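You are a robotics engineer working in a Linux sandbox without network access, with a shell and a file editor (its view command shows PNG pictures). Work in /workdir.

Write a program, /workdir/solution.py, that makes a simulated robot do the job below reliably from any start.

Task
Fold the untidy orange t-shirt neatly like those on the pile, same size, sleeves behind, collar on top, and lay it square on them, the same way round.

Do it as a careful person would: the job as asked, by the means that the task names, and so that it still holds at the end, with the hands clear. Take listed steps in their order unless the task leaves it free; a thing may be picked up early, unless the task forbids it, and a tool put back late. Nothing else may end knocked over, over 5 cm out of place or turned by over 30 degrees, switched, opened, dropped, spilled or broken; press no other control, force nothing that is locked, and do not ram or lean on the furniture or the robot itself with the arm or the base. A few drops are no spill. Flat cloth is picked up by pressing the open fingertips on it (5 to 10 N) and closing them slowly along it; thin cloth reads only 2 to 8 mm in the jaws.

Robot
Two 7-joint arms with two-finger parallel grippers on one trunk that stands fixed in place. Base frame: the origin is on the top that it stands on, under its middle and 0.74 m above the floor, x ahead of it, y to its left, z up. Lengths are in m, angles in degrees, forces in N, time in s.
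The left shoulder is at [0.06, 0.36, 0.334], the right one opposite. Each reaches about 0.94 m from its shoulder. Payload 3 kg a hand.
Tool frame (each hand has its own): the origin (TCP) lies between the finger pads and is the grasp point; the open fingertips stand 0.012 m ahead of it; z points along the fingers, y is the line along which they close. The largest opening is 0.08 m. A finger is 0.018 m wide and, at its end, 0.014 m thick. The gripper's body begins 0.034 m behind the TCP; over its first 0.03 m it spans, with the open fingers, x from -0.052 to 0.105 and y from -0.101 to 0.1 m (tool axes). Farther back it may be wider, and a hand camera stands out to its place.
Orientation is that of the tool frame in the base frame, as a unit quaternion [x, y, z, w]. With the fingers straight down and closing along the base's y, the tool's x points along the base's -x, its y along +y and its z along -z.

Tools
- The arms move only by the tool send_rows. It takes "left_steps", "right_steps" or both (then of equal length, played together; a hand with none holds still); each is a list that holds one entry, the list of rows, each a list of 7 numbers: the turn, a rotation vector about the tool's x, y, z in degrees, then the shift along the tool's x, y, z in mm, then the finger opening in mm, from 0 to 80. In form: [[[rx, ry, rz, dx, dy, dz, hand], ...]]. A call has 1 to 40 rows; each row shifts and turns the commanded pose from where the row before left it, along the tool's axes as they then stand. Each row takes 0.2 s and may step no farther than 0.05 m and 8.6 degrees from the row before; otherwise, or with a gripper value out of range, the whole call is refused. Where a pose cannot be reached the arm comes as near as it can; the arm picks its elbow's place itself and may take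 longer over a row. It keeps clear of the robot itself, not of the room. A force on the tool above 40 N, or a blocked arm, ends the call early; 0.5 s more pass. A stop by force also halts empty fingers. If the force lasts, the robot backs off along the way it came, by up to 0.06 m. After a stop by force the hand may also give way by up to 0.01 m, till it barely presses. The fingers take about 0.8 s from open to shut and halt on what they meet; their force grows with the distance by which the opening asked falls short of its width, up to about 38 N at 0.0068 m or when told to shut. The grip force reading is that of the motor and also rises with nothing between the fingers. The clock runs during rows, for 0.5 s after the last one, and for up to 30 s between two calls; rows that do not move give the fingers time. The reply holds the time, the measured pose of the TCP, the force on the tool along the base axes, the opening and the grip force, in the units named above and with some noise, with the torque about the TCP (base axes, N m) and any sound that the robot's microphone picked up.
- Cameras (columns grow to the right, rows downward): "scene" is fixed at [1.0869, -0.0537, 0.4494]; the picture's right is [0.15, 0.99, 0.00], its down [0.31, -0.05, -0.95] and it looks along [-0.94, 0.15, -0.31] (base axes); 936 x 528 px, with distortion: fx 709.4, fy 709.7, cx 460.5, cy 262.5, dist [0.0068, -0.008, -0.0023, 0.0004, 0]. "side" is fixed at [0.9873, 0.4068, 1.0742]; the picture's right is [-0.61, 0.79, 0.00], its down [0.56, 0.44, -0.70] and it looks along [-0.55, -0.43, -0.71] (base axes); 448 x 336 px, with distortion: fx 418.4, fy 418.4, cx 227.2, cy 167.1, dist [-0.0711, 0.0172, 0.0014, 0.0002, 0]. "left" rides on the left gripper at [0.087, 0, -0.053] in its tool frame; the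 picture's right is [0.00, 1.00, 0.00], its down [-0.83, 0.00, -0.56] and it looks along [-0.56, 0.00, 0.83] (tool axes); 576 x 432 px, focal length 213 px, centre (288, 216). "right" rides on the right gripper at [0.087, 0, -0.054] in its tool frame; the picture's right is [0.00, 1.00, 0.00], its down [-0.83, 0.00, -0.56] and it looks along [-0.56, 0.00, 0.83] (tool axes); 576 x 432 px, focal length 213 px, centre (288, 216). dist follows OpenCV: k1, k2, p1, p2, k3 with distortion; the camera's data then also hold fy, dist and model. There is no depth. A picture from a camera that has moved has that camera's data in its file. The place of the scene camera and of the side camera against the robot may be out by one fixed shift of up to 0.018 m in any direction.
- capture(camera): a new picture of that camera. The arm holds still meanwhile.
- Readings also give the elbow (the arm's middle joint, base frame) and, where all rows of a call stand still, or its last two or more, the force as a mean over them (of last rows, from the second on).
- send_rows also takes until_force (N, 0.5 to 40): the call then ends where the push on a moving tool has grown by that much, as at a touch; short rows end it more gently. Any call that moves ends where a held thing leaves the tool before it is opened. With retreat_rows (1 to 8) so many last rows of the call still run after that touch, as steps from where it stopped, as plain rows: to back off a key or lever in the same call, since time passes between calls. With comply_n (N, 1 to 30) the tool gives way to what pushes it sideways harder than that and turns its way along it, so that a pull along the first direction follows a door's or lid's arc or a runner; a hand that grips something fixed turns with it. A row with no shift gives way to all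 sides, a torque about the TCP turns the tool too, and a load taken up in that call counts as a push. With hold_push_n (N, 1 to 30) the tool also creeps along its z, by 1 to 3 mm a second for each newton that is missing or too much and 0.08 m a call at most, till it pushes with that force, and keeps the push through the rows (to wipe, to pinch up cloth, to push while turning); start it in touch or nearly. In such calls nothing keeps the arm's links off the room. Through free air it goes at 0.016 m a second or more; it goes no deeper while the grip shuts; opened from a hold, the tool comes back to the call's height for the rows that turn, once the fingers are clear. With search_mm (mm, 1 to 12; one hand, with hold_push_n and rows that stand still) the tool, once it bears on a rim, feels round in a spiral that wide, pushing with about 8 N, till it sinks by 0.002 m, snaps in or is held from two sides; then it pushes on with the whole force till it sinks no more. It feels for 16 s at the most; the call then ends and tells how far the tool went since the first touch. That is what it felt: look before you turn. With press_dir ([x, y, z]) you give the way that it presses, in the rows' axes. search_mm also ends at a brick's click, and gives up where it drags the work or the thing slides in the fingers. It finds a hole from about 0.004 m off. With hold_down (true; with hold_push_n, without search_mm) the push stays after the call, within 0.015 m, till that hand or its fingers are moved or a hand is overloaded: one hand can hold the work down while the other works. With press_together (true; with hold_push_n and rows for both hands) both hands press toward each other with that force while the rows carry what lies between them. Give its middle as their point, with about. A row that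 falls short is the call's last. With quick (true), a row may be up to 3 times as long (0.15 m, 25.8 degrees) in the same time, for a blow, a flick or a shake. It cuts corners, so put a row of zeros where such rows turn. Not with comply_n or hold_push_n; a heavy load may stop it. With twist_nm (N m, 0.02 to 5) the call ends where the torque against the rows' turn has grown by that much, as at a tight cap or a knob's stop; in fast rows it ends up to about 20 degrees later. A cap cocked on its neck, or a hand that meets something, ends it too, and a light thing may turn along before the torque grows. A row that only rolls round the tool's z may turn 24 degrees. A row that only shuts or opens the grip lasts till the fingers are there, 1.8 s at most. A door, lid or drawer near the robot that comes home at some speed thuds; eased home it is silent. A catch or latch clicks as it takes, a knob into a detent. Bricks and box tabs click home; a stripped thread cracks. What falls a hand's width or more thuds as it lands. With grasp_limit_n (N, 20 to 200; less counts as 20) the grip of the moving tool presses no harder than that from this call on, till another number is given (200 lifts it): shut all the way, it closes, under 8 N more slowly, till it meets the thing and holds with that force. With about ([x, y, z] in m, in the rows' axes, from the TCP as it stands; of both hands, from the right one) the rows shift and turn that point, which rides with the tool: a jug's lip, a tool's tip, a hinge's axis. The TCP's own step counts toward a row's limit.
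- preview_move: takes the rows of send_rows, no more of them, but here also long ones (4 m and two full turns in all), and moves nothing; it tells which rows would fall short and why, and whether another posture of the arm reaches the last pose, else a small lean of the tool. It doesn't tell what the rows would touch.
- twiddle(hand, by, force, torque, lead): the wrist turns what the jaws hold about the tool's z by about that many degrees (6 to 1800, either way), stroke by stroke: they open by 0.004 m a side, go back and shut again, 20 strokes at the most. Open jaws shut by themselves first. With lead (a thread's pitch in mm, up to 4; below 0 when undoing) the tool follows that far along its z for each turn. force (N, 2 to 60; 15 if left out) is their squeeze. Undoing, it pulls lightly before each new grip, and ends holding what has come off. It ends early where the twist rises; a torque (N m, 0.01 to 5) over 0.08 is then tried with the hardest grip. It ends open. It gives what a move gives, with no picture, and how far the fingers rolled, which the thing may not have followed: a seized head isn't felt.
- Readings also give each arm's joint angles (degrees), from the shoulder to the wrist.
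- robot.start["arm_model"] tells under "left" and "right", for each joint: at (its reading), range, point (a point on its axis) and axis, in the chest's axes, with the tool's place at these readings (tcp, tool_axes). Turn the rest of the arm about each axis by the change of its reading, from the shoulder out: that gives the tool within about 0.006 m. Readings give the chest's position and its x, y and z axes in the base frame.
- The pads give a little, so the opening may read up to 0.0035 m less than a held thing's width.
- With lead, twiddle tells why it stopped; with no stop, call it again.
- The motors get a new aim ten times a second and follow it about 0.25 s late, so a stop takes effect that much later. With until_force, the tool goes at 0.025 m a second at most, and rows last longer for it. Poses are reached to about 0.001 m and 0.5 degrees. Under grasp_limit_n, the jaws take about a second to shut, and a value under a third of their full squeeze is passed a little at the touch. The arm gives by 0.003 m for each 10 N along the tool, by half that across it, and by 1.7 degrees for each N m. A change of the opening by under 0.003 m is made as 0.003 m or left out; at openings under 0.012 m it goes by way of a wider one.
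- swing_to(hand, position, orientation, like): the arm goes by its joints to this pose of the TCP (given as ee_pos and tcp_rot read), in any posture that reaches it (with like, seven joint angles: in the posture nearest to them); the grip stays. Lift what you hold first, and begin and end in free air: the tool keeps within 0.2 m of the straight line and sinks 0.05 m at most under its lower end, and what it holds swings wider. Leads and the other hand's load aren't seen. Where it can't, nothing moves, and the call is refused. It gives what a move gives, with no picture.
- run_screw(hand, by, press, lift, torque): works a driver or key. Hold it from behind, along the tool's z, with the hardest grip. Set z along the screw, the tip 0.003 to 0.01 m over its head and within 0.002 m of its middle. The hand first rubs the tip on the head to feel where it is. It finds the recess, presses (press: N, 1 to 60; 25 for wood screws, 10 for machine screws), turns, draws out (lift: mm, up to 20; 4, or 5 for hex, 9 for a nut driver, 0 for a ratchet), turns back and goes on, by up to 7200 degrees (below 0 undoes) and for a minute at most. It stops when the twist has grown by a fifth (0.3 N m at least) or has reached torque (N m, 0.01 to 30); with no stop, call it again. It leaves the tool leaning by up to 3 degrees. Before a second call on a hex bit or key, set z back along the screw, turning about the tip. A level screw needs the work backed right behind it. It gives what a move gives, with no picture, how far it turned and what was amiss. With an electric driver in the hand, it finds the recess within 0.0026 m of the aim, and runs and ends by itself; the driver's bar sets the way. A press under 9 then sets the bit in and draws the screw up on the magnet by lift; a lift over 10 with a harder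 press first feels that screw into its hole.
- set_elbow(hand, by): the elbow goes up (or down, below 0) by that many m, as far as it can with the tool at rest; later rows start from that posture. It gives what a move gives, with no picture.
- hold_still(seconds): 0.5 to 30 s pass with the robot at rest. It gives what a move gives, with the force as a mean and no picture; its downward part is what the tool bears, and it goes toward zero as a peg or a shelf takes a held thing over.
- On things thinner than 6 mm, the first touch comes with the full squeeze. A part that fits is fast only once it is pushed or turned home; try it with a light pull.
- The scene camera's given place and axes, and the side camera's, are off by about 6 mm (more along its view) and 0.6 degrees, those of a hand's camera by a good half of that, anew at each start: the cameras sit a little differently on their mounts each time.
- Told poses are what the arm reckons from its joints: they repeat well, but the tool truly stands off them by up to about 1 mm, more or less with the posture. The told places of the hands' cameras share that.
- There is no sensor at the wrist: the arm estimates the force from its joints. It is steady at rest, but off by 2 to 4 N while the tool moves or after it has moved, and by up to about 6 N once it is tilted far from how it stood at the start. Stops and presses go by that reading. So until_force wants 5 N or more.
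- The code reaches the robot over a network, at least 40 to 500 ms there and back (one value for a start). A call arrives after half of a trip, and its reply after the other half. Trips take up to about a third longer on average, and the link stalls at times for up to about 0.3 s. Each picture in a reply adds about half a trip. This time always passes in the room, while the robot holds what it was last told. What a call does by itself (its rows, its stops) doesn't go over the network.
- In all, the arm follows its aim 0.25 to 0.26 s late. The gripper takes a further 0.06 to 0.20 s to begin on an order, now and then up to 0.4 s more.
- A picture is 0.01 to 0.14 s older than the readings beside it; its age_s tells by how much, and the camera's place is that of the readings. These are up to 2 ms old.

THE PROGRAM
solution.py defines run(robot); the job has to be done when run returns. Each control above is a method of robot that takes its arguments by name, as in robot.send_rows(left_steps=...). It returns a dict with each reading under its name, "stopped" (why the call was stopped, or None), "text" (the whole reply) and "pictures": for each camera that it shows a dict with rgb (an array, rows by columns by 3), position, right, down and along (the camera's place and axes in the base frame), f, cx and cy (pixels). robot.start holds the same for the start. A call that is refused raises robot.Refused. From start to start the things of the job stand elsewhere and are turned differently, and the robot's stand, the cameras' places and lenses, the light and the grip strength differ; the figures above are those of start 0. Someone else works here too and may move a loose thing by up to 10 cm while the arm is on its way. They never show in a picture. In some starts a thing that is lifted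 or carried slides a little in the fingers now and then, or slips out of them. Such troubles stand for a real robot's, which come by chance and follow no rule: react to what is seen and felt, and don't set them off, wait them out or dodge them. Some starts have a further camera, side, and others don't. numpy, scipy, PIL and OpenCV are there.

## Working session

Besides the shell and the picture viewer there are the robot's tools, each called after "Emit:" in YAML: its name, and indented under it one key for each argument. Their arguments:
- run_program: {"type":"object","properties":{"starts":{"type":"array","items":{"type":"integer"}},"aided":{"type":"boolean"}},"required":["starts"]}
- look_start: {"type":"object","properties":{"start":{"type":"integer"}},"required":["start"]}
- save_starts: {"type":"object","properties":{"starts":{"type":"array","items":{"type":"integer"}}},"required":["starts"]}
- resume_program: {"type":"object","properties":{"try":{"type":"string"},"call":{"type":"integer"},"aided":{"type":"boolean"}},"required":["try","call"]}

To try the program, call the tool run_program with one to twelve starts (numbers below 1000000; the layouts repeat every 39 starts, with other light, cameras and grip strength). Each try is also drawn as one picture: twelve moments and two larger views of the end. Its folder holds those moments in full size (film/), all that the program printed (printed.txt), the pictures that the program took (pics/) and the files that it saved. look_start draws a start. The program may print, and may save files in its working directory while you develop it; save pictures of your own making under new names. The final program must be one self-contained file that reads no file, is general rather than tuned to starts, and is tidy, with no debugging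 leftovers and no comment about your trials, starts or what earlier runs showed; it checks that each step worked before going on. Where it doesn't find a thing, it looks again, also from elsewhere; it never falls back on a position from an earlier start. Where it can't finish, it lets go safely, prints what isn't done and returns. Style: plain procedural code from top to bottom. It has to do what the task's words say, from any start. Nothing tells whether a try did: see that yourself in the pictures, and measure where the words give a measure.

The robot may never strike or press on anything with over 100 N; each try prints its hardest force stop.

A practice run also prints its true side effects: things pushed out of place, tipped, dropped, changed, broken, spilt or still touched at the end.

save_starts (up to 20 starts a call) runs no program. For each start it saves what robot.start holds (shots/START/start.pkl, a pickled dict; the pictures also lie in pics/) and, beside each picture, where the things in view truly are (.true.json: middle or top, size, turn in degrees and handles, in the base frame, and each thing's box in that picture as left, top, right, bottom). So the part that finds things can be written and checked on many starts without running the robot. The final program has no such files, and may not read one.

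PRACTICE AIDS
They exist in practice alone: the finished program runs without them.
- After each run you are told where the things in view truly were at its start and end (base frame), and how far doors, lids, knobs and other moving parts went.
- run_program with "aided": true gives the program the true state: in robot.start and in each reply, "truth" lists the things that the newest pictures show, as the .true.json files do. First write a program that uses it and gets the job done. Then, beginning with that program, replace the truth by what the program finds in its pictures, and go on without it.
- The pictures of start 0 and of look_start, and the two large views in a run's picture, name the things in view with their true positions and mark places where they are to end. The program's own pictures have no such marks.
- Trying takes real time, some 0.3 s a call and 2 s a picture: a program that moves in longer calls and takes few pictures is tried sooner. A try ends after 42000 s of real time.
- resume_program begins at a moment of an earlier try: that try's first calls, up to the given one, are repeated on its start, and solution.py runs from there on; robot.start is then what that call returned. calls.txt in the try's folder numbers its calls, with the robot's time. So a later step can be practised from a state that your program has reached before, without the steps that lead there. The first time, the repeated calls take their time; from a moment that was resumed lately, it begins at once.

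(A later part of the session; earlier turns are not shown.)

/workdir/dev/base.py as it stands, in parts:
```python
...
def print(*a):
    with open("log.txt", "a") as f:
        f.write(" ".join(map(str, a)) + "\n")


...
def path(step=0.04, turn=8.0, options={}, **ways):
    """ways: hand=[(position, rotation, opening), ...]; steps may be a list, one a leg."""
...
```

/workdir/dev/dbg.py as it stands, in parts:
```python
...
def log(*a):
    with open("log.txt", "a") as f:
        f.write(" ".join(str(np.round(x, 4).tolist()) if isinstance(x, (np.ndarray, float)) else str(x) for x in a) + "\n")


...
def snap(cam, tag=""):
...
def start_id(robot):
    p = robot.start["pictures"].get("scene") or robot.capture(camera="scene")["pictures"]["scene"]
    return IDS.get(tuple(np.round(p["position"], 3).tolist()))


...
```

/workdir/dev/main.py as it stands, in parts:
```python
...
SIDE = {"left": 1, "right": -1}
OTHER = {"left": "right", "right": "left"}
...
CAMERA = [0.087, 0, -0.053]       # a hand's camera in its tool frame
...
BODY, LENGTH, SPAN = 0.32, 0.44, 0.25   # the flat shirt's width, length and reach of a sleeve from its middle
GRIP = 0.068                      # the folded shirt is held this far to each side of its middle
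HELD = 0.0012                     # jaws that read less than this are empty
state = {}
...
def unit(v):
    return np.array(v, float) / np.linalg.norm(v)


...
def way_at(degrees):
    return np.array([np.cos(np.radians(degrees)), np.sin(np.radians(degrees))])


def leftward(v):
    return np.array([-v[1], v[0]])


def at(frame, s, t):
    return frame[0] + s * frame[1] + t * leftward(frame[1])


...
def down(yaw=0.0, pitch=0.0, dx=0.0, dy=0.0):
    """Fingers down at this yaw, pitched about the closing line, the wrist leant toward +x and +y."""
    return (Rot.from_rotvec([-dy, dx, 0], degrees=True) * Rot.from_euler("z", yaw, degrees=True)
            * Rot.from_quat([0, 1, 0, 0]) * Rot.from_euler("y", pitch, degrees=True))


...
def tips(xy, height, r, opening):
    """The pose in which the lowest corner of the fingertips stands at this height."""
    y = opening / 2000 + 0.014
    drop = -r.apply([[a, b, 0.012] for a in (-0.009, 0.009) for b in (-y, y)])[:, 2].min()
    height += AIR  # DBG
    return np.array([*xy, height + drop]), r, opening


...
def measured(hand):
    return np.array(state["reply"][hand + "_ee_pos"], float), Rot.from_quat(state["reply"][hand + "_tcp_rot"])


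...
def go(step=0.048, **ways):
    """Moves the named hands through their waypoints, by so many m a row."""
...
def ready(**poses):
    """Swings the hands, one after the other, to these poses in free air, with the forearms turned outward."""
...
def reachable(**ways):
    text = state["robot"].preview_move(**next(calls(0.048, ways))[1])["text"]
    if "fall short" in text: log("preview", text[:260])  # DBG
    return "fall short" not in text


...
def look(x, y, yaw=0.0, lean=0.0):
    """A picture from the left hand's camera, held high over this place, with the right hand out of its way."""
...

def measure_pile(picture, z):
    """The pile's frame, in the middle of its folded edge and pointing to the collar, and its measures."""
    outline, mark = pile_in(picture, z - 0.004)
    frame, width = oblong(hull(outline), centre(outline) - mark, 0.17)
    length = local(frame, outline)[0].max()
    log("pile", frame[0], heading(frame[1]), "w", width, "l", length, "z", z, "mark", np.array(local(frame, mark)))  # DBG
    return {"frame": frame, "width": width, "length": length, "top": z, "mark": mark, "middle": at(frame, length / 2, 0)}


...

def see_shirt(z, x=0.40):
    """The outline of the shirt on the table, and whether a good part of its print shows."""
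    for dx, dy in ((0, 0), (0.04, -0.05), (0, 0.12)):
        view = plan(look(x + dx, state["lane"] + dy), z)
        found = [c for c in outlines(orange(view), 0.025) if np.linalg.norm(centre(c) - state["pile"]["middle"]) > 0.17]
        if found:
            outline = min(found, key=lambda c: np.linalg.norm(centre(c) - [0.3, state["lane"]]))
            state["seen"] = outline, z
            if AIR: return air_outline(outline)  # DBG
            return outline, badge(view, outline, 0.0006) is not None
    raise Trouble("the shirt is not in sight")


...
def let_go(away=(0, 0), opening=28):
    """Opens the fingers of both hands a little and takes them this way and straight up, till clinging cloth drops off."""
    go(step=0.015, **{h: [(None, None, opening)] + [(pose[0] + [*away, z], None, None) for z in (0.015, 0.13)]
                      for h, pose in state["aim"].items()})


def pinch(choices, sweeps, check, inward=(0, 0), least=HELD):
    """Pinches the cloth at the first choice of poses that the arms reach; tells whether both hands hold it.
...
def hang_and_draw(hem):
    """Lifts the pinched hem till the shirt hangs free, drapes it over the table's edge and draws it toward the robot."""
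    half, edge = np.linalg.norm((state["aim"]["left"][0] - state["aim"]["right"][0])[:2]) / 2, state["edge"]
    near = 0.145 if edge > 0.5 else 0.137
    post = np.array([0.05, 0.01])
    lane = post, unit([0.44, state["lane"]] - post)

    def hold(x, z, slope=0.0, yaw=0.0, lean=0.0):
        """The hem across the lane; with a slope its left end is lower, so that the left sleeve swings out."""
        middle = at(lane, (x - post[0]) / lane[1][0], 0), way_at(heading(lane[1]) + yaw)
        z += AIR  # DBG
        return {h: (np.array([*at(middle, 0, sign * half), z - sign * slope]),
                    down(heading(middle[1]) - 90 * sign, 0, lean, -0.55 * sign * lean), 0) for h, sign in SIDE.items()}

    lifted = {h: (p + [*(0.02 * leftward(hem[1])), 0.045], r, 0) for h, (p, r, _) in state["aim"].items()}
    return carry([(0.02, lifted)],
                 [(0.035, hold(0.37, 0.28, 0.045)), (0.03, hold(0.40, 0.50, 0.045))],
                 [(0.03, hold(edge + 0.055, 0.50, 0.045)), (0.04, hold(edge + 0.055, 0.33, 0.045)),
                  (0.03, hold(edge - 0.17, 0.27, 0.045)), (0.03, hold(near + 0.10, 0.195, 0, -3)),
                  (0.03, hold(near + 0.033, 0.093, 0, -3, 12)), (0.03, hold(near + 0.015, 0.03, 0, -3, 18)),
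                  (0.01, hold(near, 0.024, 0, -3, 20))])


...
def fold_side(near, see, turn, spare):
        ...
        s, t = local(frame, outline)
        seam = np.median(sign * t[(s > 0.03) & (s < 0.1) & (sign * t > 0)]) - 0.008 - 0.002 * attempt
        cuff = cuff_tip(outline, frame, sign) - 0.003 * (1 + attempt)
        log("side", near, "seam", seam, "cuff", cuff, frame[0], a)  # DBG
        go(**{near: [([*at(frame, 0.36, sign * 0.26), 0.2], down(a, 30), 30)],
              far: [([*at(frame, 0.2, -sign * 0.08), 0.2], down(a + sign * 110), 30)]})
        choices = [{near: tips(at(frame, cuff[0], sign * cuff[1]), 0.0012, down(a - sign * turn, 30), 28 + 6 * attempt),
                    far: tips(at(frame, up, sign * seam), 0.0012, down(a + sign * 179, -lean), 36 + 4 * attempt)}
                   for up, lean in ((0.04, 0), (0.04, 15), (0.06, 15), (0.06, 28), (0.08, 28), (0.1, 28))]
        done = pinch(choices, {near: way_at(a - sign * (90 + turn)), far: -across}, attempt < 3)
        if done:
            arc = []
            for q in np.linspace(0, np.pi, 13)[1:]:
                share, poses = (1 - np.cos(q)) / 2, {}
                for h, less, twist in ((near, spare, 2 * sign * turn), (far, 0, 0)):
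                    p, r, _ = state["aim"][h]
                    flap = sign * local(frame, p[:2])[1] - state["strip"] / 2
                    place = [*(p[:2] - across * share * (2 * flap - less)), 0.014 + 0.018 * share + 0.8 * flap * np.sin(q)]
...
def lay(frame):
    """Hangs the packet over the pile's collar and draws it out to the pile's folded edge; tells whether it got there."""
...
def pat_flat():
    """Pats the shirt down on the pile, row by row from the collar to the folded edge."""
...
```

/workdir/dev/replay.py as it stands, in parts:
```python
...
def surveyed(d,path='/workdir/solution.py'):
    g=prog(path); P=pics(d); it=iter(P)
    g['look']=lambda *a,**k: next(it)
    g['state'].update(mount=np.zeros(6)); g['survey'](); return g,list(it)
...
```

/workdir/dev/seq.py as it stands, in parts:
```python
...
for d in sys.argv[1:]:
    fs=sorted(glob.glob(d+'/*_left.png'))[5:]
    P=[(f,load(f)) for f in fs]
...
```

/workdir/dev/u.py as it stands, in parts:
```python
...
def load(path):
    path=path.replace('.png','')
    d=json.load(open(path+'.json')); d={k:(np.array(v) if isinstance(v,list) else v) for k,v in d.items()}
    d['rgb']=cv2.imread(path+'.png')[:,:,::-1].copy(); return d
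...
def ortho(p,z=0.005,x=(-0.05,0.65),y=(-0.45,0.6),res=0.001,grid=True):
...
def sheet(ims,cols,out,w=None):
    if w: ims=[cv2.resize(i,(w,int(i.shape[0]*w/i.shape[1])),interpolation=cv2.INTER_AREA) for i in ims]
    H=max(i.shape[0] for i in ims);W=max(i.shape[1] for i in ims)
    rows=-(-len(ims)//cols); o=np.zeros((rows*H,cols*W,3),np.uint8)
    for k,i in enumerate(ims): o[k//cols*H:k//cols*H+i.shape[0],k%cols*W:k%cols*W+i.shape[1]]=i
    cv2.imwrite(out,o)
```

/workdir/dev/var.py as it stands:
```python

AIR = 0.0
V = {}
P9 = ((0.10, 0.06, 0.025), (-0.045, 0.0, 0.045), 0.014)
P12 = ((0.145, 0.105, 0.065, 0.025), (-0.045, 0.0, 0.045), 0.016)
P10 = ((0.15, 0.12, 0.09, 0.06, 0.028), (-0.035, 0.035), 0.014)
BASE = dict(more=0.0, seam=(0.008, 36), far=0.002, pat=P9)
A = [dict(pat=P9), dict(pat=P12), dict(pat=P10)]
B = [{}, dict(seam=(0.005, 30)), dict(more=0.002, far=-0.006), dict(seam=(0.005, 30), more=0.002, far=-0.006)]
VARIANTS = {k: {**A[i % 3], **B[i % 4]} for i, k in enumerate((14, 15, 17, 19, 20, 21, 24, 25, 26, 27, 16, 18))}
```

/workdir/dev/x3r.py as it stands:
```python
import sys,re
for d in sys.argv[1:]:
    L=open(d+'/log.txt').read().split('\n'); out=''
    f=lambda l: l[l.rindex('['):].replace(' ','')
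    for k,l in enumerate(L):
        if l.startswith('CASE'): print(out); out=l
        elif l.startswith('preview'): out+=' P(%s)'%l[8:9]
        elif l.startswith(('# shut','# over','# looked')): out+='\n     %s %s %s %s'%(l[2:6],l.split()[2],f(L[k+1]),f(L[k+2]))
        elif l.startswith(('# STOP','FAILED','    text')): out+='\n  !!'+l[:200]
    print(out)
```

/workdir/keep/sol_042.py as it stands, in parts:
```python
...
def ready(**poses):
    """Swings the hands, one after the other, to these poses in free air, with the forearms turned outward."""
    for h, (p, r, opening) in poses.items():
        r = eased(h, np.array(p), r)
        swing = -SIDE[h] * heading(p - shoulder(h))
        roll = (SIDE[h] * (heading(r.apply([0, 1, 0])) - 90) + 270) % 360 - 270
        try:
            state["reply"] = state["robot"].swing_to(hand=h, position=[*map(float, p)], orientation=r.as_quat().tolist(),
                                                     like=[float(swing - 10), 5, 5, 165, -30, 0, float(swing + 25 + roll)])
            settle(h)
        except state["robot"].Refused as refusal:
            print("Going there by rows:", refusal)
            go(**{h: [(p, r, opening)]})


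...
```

View /workdir/v/a.png

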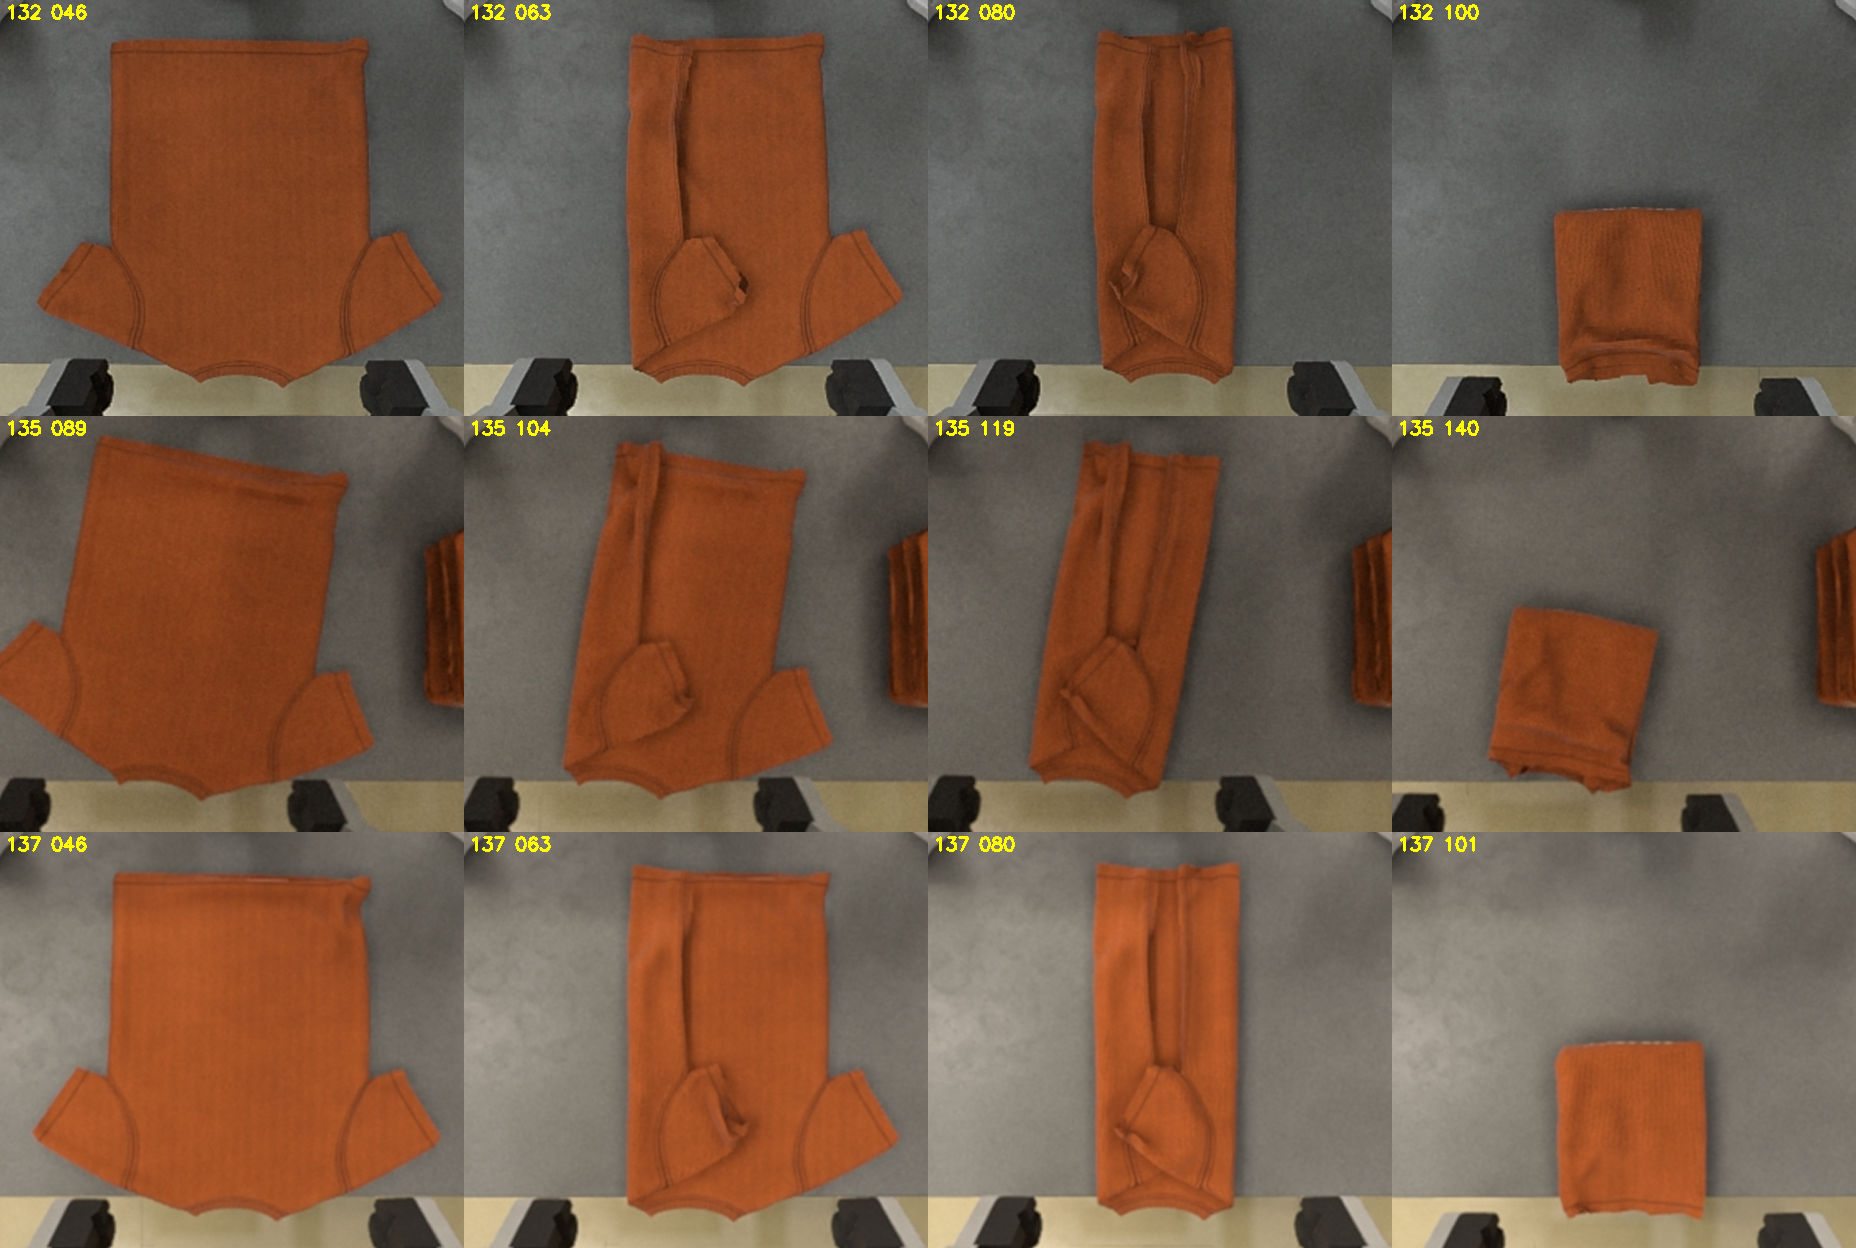

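```bash
cd /workdir; cat > dev/pk.py <<'E'
import sys,glob,cv2,numpy as np
sys.path.insert(0,'dev'); from u import *
ims=[]
for d in sorted(sum((glob.glob(a+'/*') for a in sys.argv[1:]),[])):
    P=[load(f) for f in sorted(glob.glob(d+'/*_left.png'))[5:]]
    P=[p for p in P if abs(p['position'][2]-0.42)<0.01 and p['position'][1]<0.1 and p['position'][0]>0.41]
    if not P: continue
    y=P[-1]['position'][1]
    im=ortho(P[-1],0.014,(0.28,0.58),(y-0.14,y+0.14),0.001,False); cv2.putText(im,d[-3:],(5,18),0,0.6,(0,255,255),2); ims.append(im)
sheet(ims,6,'v/a.png')
E
python3 dev/pk.py keep/036 keep/042
python3 - <<'E'
import sys; sys.path.insert(0,'dev'); from replay import *
for d in sorted(glob.glob('keep/042/*')):
    g,P=surveyed(d,'keep/sol_042.py'); st=g['state']; out=[]
    for p in P:
        if abs(p['position'][2]-0.42)>0.01 or abs(p['position'][1]-st['lane'])>0.02 or p['position'][0]<0.38: continue
        g['look']=lambda *a,**k: p
        try:
            o,fr=g['see_flat'](); out=[fr[0].round(4).tolist(),round(g['heading'](fr[1]),1), g['at'](fr,0.04,-0.152).round(3).tolist(), g['at'](fr,0.04,0.152).round(3).tolist()]
        except Exception as e: pass
    print(d[-3:],out)
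E
grep -h "^preview" keep/0{28,30,32}_*/log.txt | cut -c1-130 | sort | uniq -c | sort -rn | head -20; grep -A8 "^side right" keep/032_start18/log.txt keep/028_start18/log.txt -h | cut -c1-200
```

```text
129 [[0.1201, 0.0049], np.float64(-1.5), [0.156, -0.148], [0.164, 0.156]]
130 [[0.123, 0.002], np.float64(-0.9), [0.16, -0.151], [0.165, 0.153]]
131 [[0.1232, 0.0013], np.float64(-1.1), [0.16, -0.151], [0.166, 0.152]]
132 [[0.119, 0.0034], np.float64(0.7), [0.161, -0.148], [0.157, 0.156]]
133 [[0.1159, 0.0025], np.float64(-2.6), [0.149, -0.151], [0.163, 0.153]]
134 [[0.1195, 0.0055], np.float64(-0.9), [0.157, -0.147], [0.162, 0.157]]
135 [[0.115, -0.0141], np.float64(-9.8), [0.129, -0.171], [0.18, 0.129]]
136 [[0.123, 0.0038], np.float64(-1.4), [0.159, -0.149], [0.167, 0.155]]
137 [[0.1241, 0.0077], np.float64(-1.1), [0.161, -0.145], [0.167, 0.159]]
138 [[0.0977, 0.0065], np.float64(-1.7), [0.133, -0.147], [0.142, 0.157]]
139 [[0.1162, -0.0005], np.float64(-3.7), [0.146, -0.155], [0.166, 0.149]]
140 [[0.1173, -0.0014], np.float64(0.4), [0.158, -0.153], [0.156, 0.151]]
      3 preview left hand would fall short: row 9 (row 9: the arm would meet the robot's body; short by 0.005 m and 0.0 degrees; no clear 
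      2 preview left hand would fall short: row 9 (row 9: the arm would meet the robot's body; short by 0.004 m and 1.0 degrees; no clear 
      2 preview left hand would fall short: row 9 (row 9: the arm would meet the robot's body; short by 0.003 m and 0.0 degrees; no clear 
      1 preview left hand would fall short: row 9, 10, 11, 12, 13 (row 9: the arm would meet the other arm; short by 0.014 m and 3.0 degre
      1 preview left hand would fall short: row 8, 9, 10 (row 8: the arm would meet the robot's body; short by 0.016 m and 0.0 degrees; no
      1 preview left hand would fall short: row 8, 9, 10 (row 8: the arm would meet the robot's body; short by 0.015 m and 0.0 degrees; no
      1 preview left hand would fall short: row 8 (row 8: the arm would meet the robot's body; short by 0.006 m and 0.0 degrees; no clear 
      1 preview left hand would fall short: row 8 (row 8: the arm would meet the robot's body; short by 0.004 m and 0.0 degrees; no clear 
      1 preview left hand would fall short: row 6, 9 (row 6: the arm would meet the robot's body; short by 0.007 m and 0.0 degrees; no cle
      1 preview left hand would fall short: row 6, 9 (row 6: the arm would meet the robot's body; short by 0.006 m and 0.0 degrees; no cle
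      1 preview left hand would fall short: row 6 (row 6: the arm would meet the robot's body; short by 0.014 m and 0.0 degrees; no clear 
      1 preview left hand would fall short: row 6 (row 6: the arm would meet the robot's body; short by 0.012 m and 0.0 degrees; no clear 
side right seam 0.1563 cuff [0.3223, 0.254] [0.1119, -0.0043] -13.0176
preview left hand would fall short: row 9 (row 9: the arm would meet the robot's body; short by 0.004 m and 1.0 degrees; no clear posture reaches the last pose from here; it does with the tool turned 
preview left hand would fall short: row 9 (row 9: the arm would meet the robot's body; short by 0.004 m and 1.0 degrees; no clear posture reaches the last pose from here; it does with the tool turned 
overlap 0.9647
# down t=66.6 real=1177 
    l [0.1351, -0.1705, 0.0164] e [-0.1, -0.4, 1.3] F [0.6, 0.3, 5.4] w 0.0298 0.3 [50, 38, 27, 123, -7, 30, -113]
    r [0.3692, -0.3237, 0.0173] e [0.4, 0.7, 1.2] F [0.4, 1.1, 4.7] w 0.0296 0.0 [9, 20, -4, 150, 15, 40, 3]
# shut t=68.7 real=1235 
    l [0.1391, -0.1561, 0.0163] e [0.5, -0.7, 1.2] F [-0.8, -4.0, 3.3] w 0.0 28.9 [49, 37, 28, 126, -6, 28, -114]
--
side right seam 0.153 cuff [0.3187, 0.2464] [0.1105, -0.0006] -13.5468
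overlap 0.9532
# down t=86.3 real=1361 
    l [0.1136, -0.1589, 0.015] e [0.1, -0.2, 1.8] F [-0.8, 1.0, 2.6] w 0.0337 0.5 [57, 35, 23, 128, -36, 22, -83]
    r [0.3622, -0.3144, 0.0171] e [-0.4, 0.4, 1.0] F [-0.6, 0.9, 7.4] w 0.0341 0.2 [10, 20, -4, 151, 17, 40, 3]
# shut t=88.5 real=1490 
    l [0.1185, -0.1433, 0.0147] e [1.0, -1.1, 1.5] F [-1.1, -2.6, 3.8] w 0.0023 36.7 [56, 33, 23, 131, -37, 21, -83]
    r [0.3669, -0.2981, 0.0173] e [0.3, 0.1, 1.2] F [0.6, -1.3, 4.6] w 0.002 38.2 [11, 20, -3, 150, 18, 40, 5]
# over t=91.5 real=1591 
--
side right seam 0.1608 cuff [0.3388, 0.2455] [0.1136, -0.0019] -10.5
overlap 0.9782
# down t=53.0 real=708 
    r [0.3997, -0.2965, 0.017] e [0.2, -0.1, 0.9] F [-0.8, 0.6, 7.8] w 0.0365 0.1 [1, 23, 6, 144, 10, 42, 8]
    l [0.1246, -0.1597, 0.0146] e [-0.5, -0.3, 1.4] F [-0.3, 0.7, 5.4] w 0.0356 0.2 [59, 34, 20, 128, -31, 22, -84]
# shut t=55.2 real=765 
    r [0.4032, -0.2794, 0.0172] e [0.4, -0.7, 1.1] F [1.1, -0.8, 5.0] w 0.002 38.6 [2, 23, 7, 143, 10, 43, 10]
    l [0.1282, -0.1429, 0.0148] e [-0.1, -1.2, 1.6] F [-1.6, -1.9, 2.4] w 0.0023 37.9 [59, 32, 19, 132, -31, 20, -85]
# over t=58.2 real=836 
```

View /workdir/v/a.png

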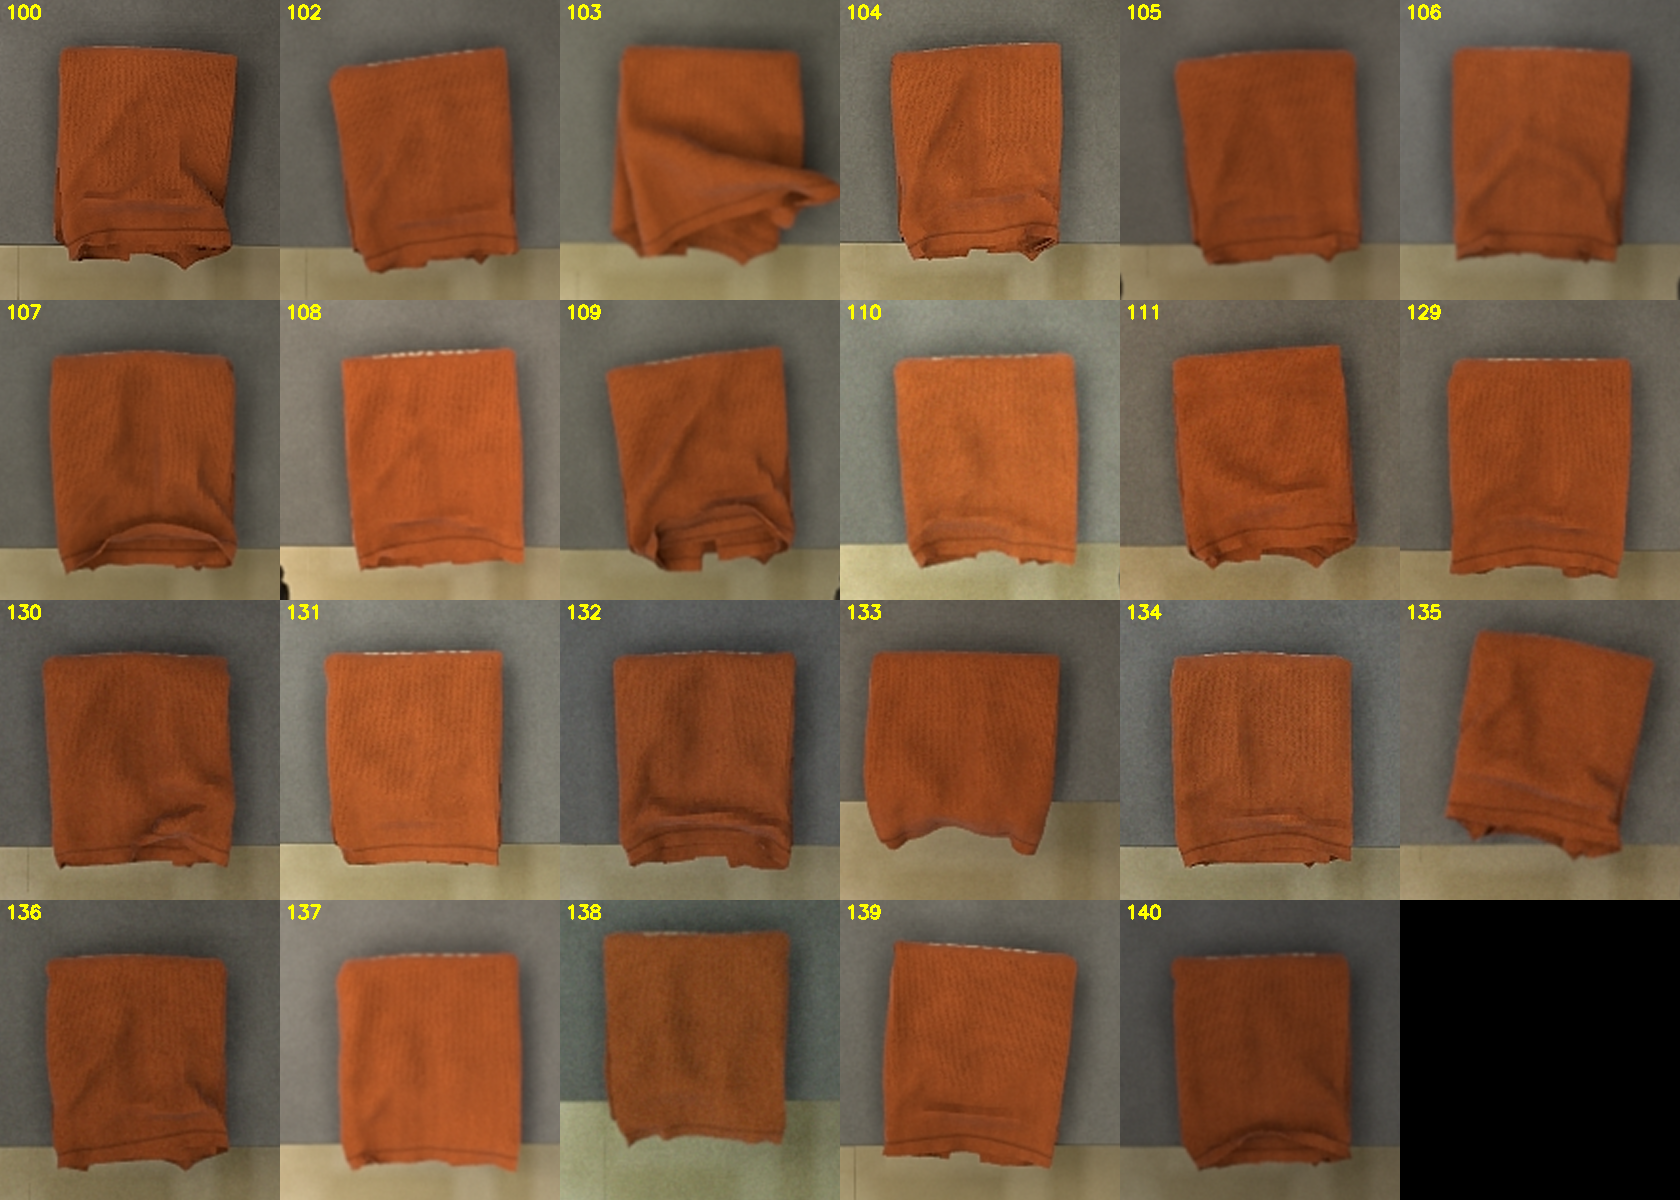

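```bash
cd /workdir; cat > dev/x4.py <<'E'

CASES = {30: [("right", 0.115, -0.014, -9.8), ("right", 0.098, -0.008, -3), ("right", 0.11, -0.005, -13)],
         33: [("right", 0.11, -0.025, -11), ("left", 0.095, 0.012, 3), ("right", 0.095, 0.0, -4)]}
OPTS = ((0.04, 0, 0), (0.04, 15, 0), (0.04, -10, 0), (0.055, 0, 0), (0.07, 0, 0), (0.04, 0, 8), (0.085, 0, 0))
def run(robot):
    global holding, still_there
    state.update(robot=robot, reply=robot.start, mount=np.zeros(6), aim={}, strip=0.176, pile={"length": 0.215}, lane=0)
    for h in SIDE:
        state["aim"][h] = (*measured(h), 80)
    holding = lambda least=0: True
    still_there = lambda xy: True
    for near, x0, y0, a in CASES[start_id(robot)]:
        frame = np.array([x0, y0]), way_at(a)
        sign, far = SIDE[near], OTHER[near]
        turn = 30 * (near == "left")
        across = sign * leftward(frame[1])
        for up, lean, dx in OPTS:
            r = down(0, 34)
            poses = {"right": (np.array([0.45, -0.40, 0.28]), down(0, 20), 80), "left": ([0.4, 0, 0.42] - r.apply(CAMERA), r, 80)}
            ways = {h: [pose] for h, pose in poses.items()}
            if not reachable(**ways): ready(**poses)
            go(**ways)
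            log("CASE", near, x0, y0, a, "opt", up, lean, dx)
            go(**{near: [([*at(frame, 0.36, sign * 0.26), 0.2], down(a, 30), 30)], far: [([*at(frame, 0.2, -sign * 0.08), 0.2], down(a + sign * 110), 30)]})
            ch = [{near: tips(at(frame, 0.325, sign * 0.247), 0.003, down(a - sign * turn, 30), 28),
                   far: tips(at(frame, up, sign * 0.152), 0.003, down(a + sign * 179, -lean, dx), 36)}]
            try:
                if pinch(ch, {near: way_at(a - sign * (90 + turn)), far: -across}, True): let_go()
            except Trouble as t:
                log("FAILED", t)
            go(**{near: [([*at(frame, 0.36, sign * 0.15), 0.2], down(a, 30), 80)], far: [([*at(frame, 0.22, -sign * 0.12), 0.2], down(a + sign * 110), 80)]})
E
cat dev/main.py dev/dbg.py dev/dbg2.py dev/var.py dev/x4.py > solution.py; python3 -m py_compile solution.py
```

```text
(no output)
```

Emit:
run_program:
  starts: [30,33]
  aided: true

```text
start 30: the program ran to its end; ended at 402 s after 198 calls; force stops 0; side effects: none; picture: runs/043_start30/film.png
truly, at the start (base frame, m): orange t-shirt middle [0.326, 0.023, 0.006], its own corners (two of the hem, then the upper outer ends) [[0.301, -0.034, 0.013], [0.265, 0.286, 0.013], [0.304, 0.004, 0.017], [0.406, 0.005, 0.021]], the middle of its top edge [0.264, -0.154, 0.002], 60% lying open; folded orange t-shirt middle [0.323, 0.432, 0.052], turned 90.0 degrees; folded orange t-shirt middle [0.31, 0.433, 0.031], turned 91.0 degrees; folded orange t-shirt middle [0.319, 0.43, 0.01], turned 89.0 degrees
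truly, at the end (base frame, m): orange t-shirt middle [0.326, 0.023, 0.006], its own corners (two of the hem, then the upper outer ends) [[0.301, -0.034, 0.013], [0.265, 0.286, 0.013], [0.304, 0.004, 0.017], [0.406, 0.005, 0.021]], the middle of its top edge [0.264, -0.154, 0.002], 60% lying open; folded orange t-shirt middle [0.323, 0.432, 0.052], turned 90.0 degrees; folded orange t-shirt middle [0.31, 0.433, 0.031], turned 91.0 degrees; folded orange t-shirt middle [0.319, 0.43, 0.01], turned 89.0 degrees
Pinching again: a pose is out of reach
Pinching again: a pose is out of reach

start 33: the program ran to its end; ended at 378 s after 178 calls; force stops 0; side effects: none; picture: runs/043_start33/film.png
truly, at the start (base frame, m): orange t-shirt middle [0.307, 0.033, 0.006], its own corners (two of the hem, then the upper outer ends) [[0.281, -0.023, 0.013], [0.248, 0.297, 0.013], [0.285, 0.015, 0.017], [0.387, 0.015, 0.021]], the middle of its top edge [0.243, -0.143, 0.002], 60% lying open; folded orange t-shirt middle [0.323, 0.432, 0.052], turned 90.0 degrees; folded orange t-shirt middle [0.31, 0.433, 0.031], turned 91.0 degrees; folded orange t-shirt middle [0.319, 0.43, 0.01], turned 89.0 degrees
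truly, at the end (base frame, m): orange t-shirt middle [0.307, 0.033, 0.005], its own corners (two of the hem, then the upper outer ends) [[0.281, -0.023, 0.013], [0.248, 0.297, 0.013], [0.285, 0.015, 0.017], [0.387, 0.015, 0.021]], the middle of its top edge [0.243, -0.143, 0.002], 60% lying open; folded orange t-shirt middle [0.323, 0.432, 0.052], turned 90.0 degrees; folded orange t-shirt middle [0.31, 0.433, 0.031], turned 91.0 degrees; folded orange t-shirt middle [0.319, 0.43, 0.01], turned 89.0 degrees; folding chart middle [-0.11, 0.1, 0.098], turned 90.0 degrees
Pinching again: a pose is out of reach
Pinching again: a pose is out of reach
```

```bash
cd /workdir; python3 dev/x3r.py $(ls -d runs/*_start30 | tail -1) $(ls -d runs/*_start33 | tail -1) | cut -c1-230
```

```text
CASE right 0.115 -0.014 -9.8 opt 0.04 0 0 P(l)
  !!FAILED the cloth is out of reach
CASE right 0.115 -0.014 -9.8 opt 0.04 15 0
  !!# STOP t=21.9 real=52 
  !!    text: ["left hand out of reach, approached as far as the arm can: row 3 (row 3: the arm would meet the robot's body; short by 0.006 m and 0.0 degrees)"]
CASE right 0.115 -0.014 -9.8 opt 0.04 -10 0 P(l)
  !!FAILED the cloth is out of reach
CASE right 0.115 -0.014 -9.8 opt 0.055 0 0
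     shut t=51.7 [45,38,30,127,-44,26,-77] [9,22,-1,144,13,43,6]
CASE right 0.115 -0.014 -9.8 opt 0.07 0 0
     shut t=72.1 [40,40,34,126,-49,28,-77] [8,22,0,144,13,43,6]
CASE right 0.115 -0.014 -9.8 opt 0.04 0 8
  !!# STOP t=89.8 real=258 
  !!    text: ["left hand out of reach, approached as far as the arm can: row 2 (row 2: the arm would meet the robot's body; short by 0.006 m and 0.0 degrees)"]
CASE right 0.115 -0.014 -9.8 opt 0.085 0 0
     shut t=110.2 [31,45,42,124,-57,34,-73] [9,22,-1,144,14,43,5]
CASE right 0.098 -0.008 -3 opt 0.04 0 0
     shut t=130.7 [31,44,45,128,-62,34,-58] [11,24,2,140,10,45,7]
CASE right 0.098 -0.008 -3 opt 0.04 15 0
     shut t=150.8 [21,52,51,127,-50,34,-74] [13,24,1,140,11,45,7]
CASE right 0.098 -0.008 -3 opt 0.04 -10 0
     shut t=170.7 [36,42,43,128,-71,39,-48] [12,24,1,140,11,45,7]
CASE right 0.098 -0.008 -3 opt 0.055 0 0
     shut t=190.5 [34,41,40,128,-57,30,-63] [11,24,2,140,10,45,8]
CASE right 0.098 -0.008 -3 opt 0.07 0 0
     shut t=210.4 [31,43,42,127,-58,32,-64] [13,24,1,140,11,45,7]
CASE right 0.098 -0.008 -3 opt 0.04 0 8
     shut t=230.9 [28,46,45,128,-51,30,-70] [12,24,2,140,10,45,7]
CASE right 0.098 -0.008 -3 opt 0.085 0 0
     shut t=250.8 [28,45,44,126,-61,34,-65] [13,24,1,140,12,45,6]
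CASE right 0.11 -0.005 -13 opt 0.04 0 0
     shut t=271.1 [34,43,44,128,-61,33,-68] [8,20,-1,148,16,41,6]
CASE right 0.11 -0.005 -13 opt 0.04 15 0
     shut t=292.8 [24,51,51,126,-47,36,-85] [10,20,-2,149,16,40,5]
CASE right 0.11 -0.005 -13 opt 0.04 -10 0
     shut t=313.0 [36,42,44,128,-74,38,-54] [8,20,-2,149,16,40,5]
CASE right 0.11 -0.005 -13 opt 0.055 0 0
     shut t=334.6 [29,47,47,126,-64,36,-68] [10,20,-2,149,17,41,5]
CASE right 0.11 -0.005 -13 opt 0.07 0 0
     shut t=354.9 [28,47,47,126,-64,36,-70] [8,20,-2,149,16,41,5]
CASE right 0.11 -0.005 -13 opt 0.04 0 8
     shut t=375.8 [25,49,50,128,-57,34,-75] [10,20,-3,149,17,41,4]
CASE right 0.11 -0.005 -13 opt 0.085 0 0
     shut t=396.8 [25,49,48,124,-65,38,-71] [9,20,-2,149,16,41,5]

CASE right 0.11 -0.025 -11 opt 0.04 0 0 P(l)
  !!FAILED the cloth is out of reach
CASE right 0.11 -0.025 -11 opt 0.04 15 0 P(l)
  !!FAILED the cloth is out of reach
CASE right 0.11 -0.025 -11 opt 0.04 -10 0 P(l)
  !!FAILED the cloth is out of reach
CASE right 0.11 -0.025 -11 opt 0.055 0 0 P(l)
  !!FAILED the cloth is out of reach
CASE right 0.11 -0.025 -11 opt 0.07 0 0 P(l)
  !!FAILED the cloth is out of reach
CASE right 0.11 -0.025 -11 opt 0.04 0 8 P(l)
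  !!FAILED the cloth is out of reach
CASE right 0.11 -0.025 -11 opt 0.085 0 0
  !!# STOP t=73.5 real=217 
  !!    text: ["left hand out of reach, approached as far as the arm can: row 1 (row 1: the arm would meet the robot's body; short by 0.005 m and 0.0 degrees)"]
CASE left 0.095 0.012 3 opt 0.04 0 0
     shut t=96.0 [-1,25,16,141,-17,46,4] [63,32,16,131,-26,19,-82]
CASE left 0.095 0.012 3 opt 0.04 15 0
     shut t=117.3 [-1,25,17,141,-17,46,4] [53,34,25,130,2,23,-109]
CASE left 0.095 0.012 3 opt 0.04 -10 0
  !!# STOP t=135.9 real=446 
  !!    text: ["right hand out of reach, approached as far as the arm can: row 2 (row 2: the arm would meet the robot's body; short by 0.006 m and 0.0 degrees)"]
CASE left 0.095 0.012 3 opt 0.055 0 0
     shut t=156.6 [-2,25,17,141,-17,46,4] [50,35,26,129,-40,23,-74]
CASE left 0.095 0.012 3 opt 0.07 0 0
     shut t=177.7 [-2,24,17,142,-18,46,5] [44,37,30,128,-46,25,-71]
CASE left 0.095 0.012 3 opt 0.04 0 8
     shut t=198.9 [-2,25,18,141,-18,47,5] [39,39,36,129,-36,24,-80]
CASE left 0.095 0.012 3 opt 0.085 0 0
     shut t=219.9 [-3,25,18,141,-18,46,5] [33,42,40,126,-55,32,-67]
CASE right 0.095 0.0 -4 opt 0.04 0 0
     shut t=241.3 [47,35,30,131,-45,24,-69] [-36,34,44,141,-24,47,33]
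CASE right 0.095 0.0 -4 opt 0.04 15 0
     shut t=263.2 [38,38,36,131,-20,24,-94] [-38,35,45,141,-25,47,34]
CASE right 0.095 0.0 -4 opt 0.04 -10 0
     shut t=285.2 [34,42,45,129,-73,40,-47] [-40,36,46,141,-26,48,35]
CASE right 0.095 0.0 -4 opt 0.055 0 0
     shut t=306.0 [28,45,46,128,-64,35,-60] [-41,37,47,140,-28,48,36]
CASE right 0.095 0.0 -4 opt 0.07 0 0
     shut t=327.5 [27,45,46,128,-64,34,-61] [-43,38,49,140,-30,49,38]
CASE right 0.095 0.0 -4 opt 0.04 0 8
     shut t=350.1 [24,48,49,129,-57,32,-67] [-44,39,50,140,-31,49,39]
CASE right 0.095 0.0 -4 opt 0.085 0 0
     shut t=371.1 [25,46,46,127,-62,36,-64] [-45,40,51,140,-33,50,40]
```

```bash
cd /workdir; python3 - <<'E'
p='dev/main.py'; s=open(p).read()
def rep(a,b):
    global s
    assert s.count(a)==1,(a,s.count(a)); s=s.replace(a,b)
rep('''    post = np.array([0.05, 0.01])
    lane = post, unit([0.44, state["lane"]] - post)
''','''    lane = HEM, unit([0.44, state["lane"]] - HEM)
''')
rep('(x - post[0])','(x - HEM[0])')
rep('''GRIP = 0.068 ''','''HEM = np.array([0.115, 0.007])    # the flat shirt's hem is to lie here, where both arms reach round the robot's post
GRIP = 0.068 ''')
rep('''for up, lean in ((0.04, 0), (0.04, 15), (0.06, 15), (0.06, 28), (0.08, 28), (0.1, 28))]
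        done = pinch(choices, {''','''for up, lean in ((0.04, 0), (0.055, 0), (0.07, 0), (0.075, 15), (0.085, 28), (0.11, 28))]
        done = pinch(choices[attempt:], {''')
open(p,'w').write(s)
import sys; sys.path.insert(0,'dev'); from replay import *
g,P=surveyed('keep/042/132','keep/sol_042.py'); st=g['state']
print([ (np.round(p['position'],2).tolist()) for p in P[-6:]])
top=st['pile']['top']; st['pile']=g['measure_pile'](P[-5],top)
g['look']=lambda *a,**k: P[-4]
o=g['see_shirt'](0.014,0.42)[0]; fr,w=g['oblong'](o,[1,0],0.14)
np.set_printoptions(precision=6)
open('dev/x5s.py','w').write('from numpy import array\nPILE=%r\nFRAME=%r\nMOUNT=%r\n'%(st['pile'],fr,st['mount']))
E
cat dev/x5s.py; tail -22 keep/042/132/calls.txt | tr '\n' ';'
cat > dev/x5.py <<'E'

def run(robot):
    global go
    state.update(robot=robot, reply=robot.start, mount=MOUNT, aim={}, pile=PILE)
    for h in SIDE:
        state["aim"][h] = (*measured(h), 0)
    plain = go
    def watched(step=0.048, **ways):
        plain(step, **ways); state["n"] = state.get("n", 0) + 1; log("GO", state["n"]); snap("scene", "g%d" % state["n"])
    go = watched
    lay(FRAME)
    go = plain
    look(*(PILE["middle"] + [0.03, 0]))
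    pat_flat()
    look(*(PILE["middle"] + [0.03, 0]))
E
cat dev/main.py dev/dbg.py dev/dbg2.py dev/var.py dev/x5s.py dev/x5.py > solution.py; python3 -m py_compile solution.py
```

```text
[[0.18, 0.16, 0.13], [0.35, 0.43, 0.42], [0.42, 0.0, 0.42], [0.34, 0.16, 0.12], [0.36, 0.27, 0.42], [0.36, 0.43, 0.42]]
from numpy import array
PILE={'frame': (array([0.430542, 0.431293]), array([-0.999976, -0.006898])), 'width': np.float64(0.17763386203538978), 'length': np.float64(0.21423542204111296), 'top': np.float64(0.05600454167302994), 'mark': array([0.364681, 0.429592]), 'middle': array([0.323427, 0.430554])}
FRAME=(array([0.335, 0.003]), array([1., 0.]))
MOUNT=array([-0.001396,  0.000594, -0.000528,  0.000431,  0.000483,  0.003925])
82 164.0 s preview_move;83 165.6 s send_rows;84 165.9 s capture;85 167.4 s send_rows;86 169.0 s send_rows;87 170.4 s send_rows;88 172.0 s send_rows;89 178.1 s send_rows;90 182.5 s send_rows;91 185.7 s send_rows;92 188.2 s send_rows;93 191.6 s send_rows;94 200.5 s send_rows;95 209.4 s send_rows;96 211.1 s send_rows;97 212.4 s send_rows;98 212.7 s preview_move;99 215.4 s send_rows;100 215.7 s capture;101 216.2 s preview_move;102 218.0 s send_rows;103 218.3 s capture;
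```

```bash
cd /workdir; ls; ls dev keep; cat dev/final.sh; wc -l dev/main.py solution.py
```

```text
__pycache__
dev
keep
pics
runs
shots
solution.py
start0
v
dev:
a1.py
a2.py
a3.py
a4.py
base.py
build.sh
core.py
dbg.py
dbg2.py
ends.py
f.py
fake.py
final.sh
fk.py
h.py
j.sh
k.py
keep.sh
main.py
meas.py
mk.py
p1.py
p2.py
p3.py
p4.py
pk.py
r.sh
rel.py
replay.py
s.py
save.sh
seq.py
sh.py
t1.py
t2.py
t3.py
t4.py
t5.py
top.py
u.py
var.py
w.py
x1.py
x2.py
x3.py
x3r.py
x4.py
x5.py
x5s.py

keep:
007_start0
007_start1
007_start10
007_start11
007_start12
007_start14
007_start15
007_start17
007_start22
007_start28
007_start34
007_start4
010_start0
010_start1
010_start13
010_start16
010_start2
010_start21
010_start22
010_start27
010_start30
010_start35
010_start38
010_start4
011_start13
011_start18
011_start19
011_start21
011_start24
011_start28
011_start3
011_start33
011_start5
011_start6
011_start8
011_start9
013_start0
013_start1
013_start13
013_start16
013_start18
013_start2
013_start21
013_start22
013_start27
013_start35
013_start38
013_start4
016_start10
016_start16
016_start18
016_start21
016_start22
016_start23
016_start28
016_start3
016_start30
016_start33
016_start37
016_start9
023_start10
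023_start16
023_start18
023_start21
023_start22
023_start23
023_start28
023_start3
023_start30
023_start33
023_start37
023_start9
028_start10
028_start16
028_start18
028_start21
028_start22
028_start23
028_start28
028_start3
028_start30
028_start33
028_start37
028_start9
030_start0
030_start1
030_start11
030_start12
030_start13
030_start16
030_start2
030_start4
030_start5
030_start6
030_start7
030_start8
032_start14
032_start15
032_start16
032_start17
032_start18
032_start19
032_start20
032_start21
032_start24
032_start25
032_start26
032_start27
036
042
main_013.py
main_016.py
main_023.py
main_028.py
main_030.py
main_032.py
main_042.py
sol_013.py
sol_016.py
sol_036.py
sol_042.py
var_023.py
var_028.py
var_030.py
#!/bin/bash
cd /workdir; grep -v '# DBG$' dev/main.py > solution.py; python3 -m py_compile solution.py && grep -nE '\b(V|AIR|log|show|snap|DBG|traceback|finale|choose|profile|check_hem|air_outline)\b' solution.py; wc -l solution.py
  758 dev/main.py
  881 solution.py
 1639 total
```

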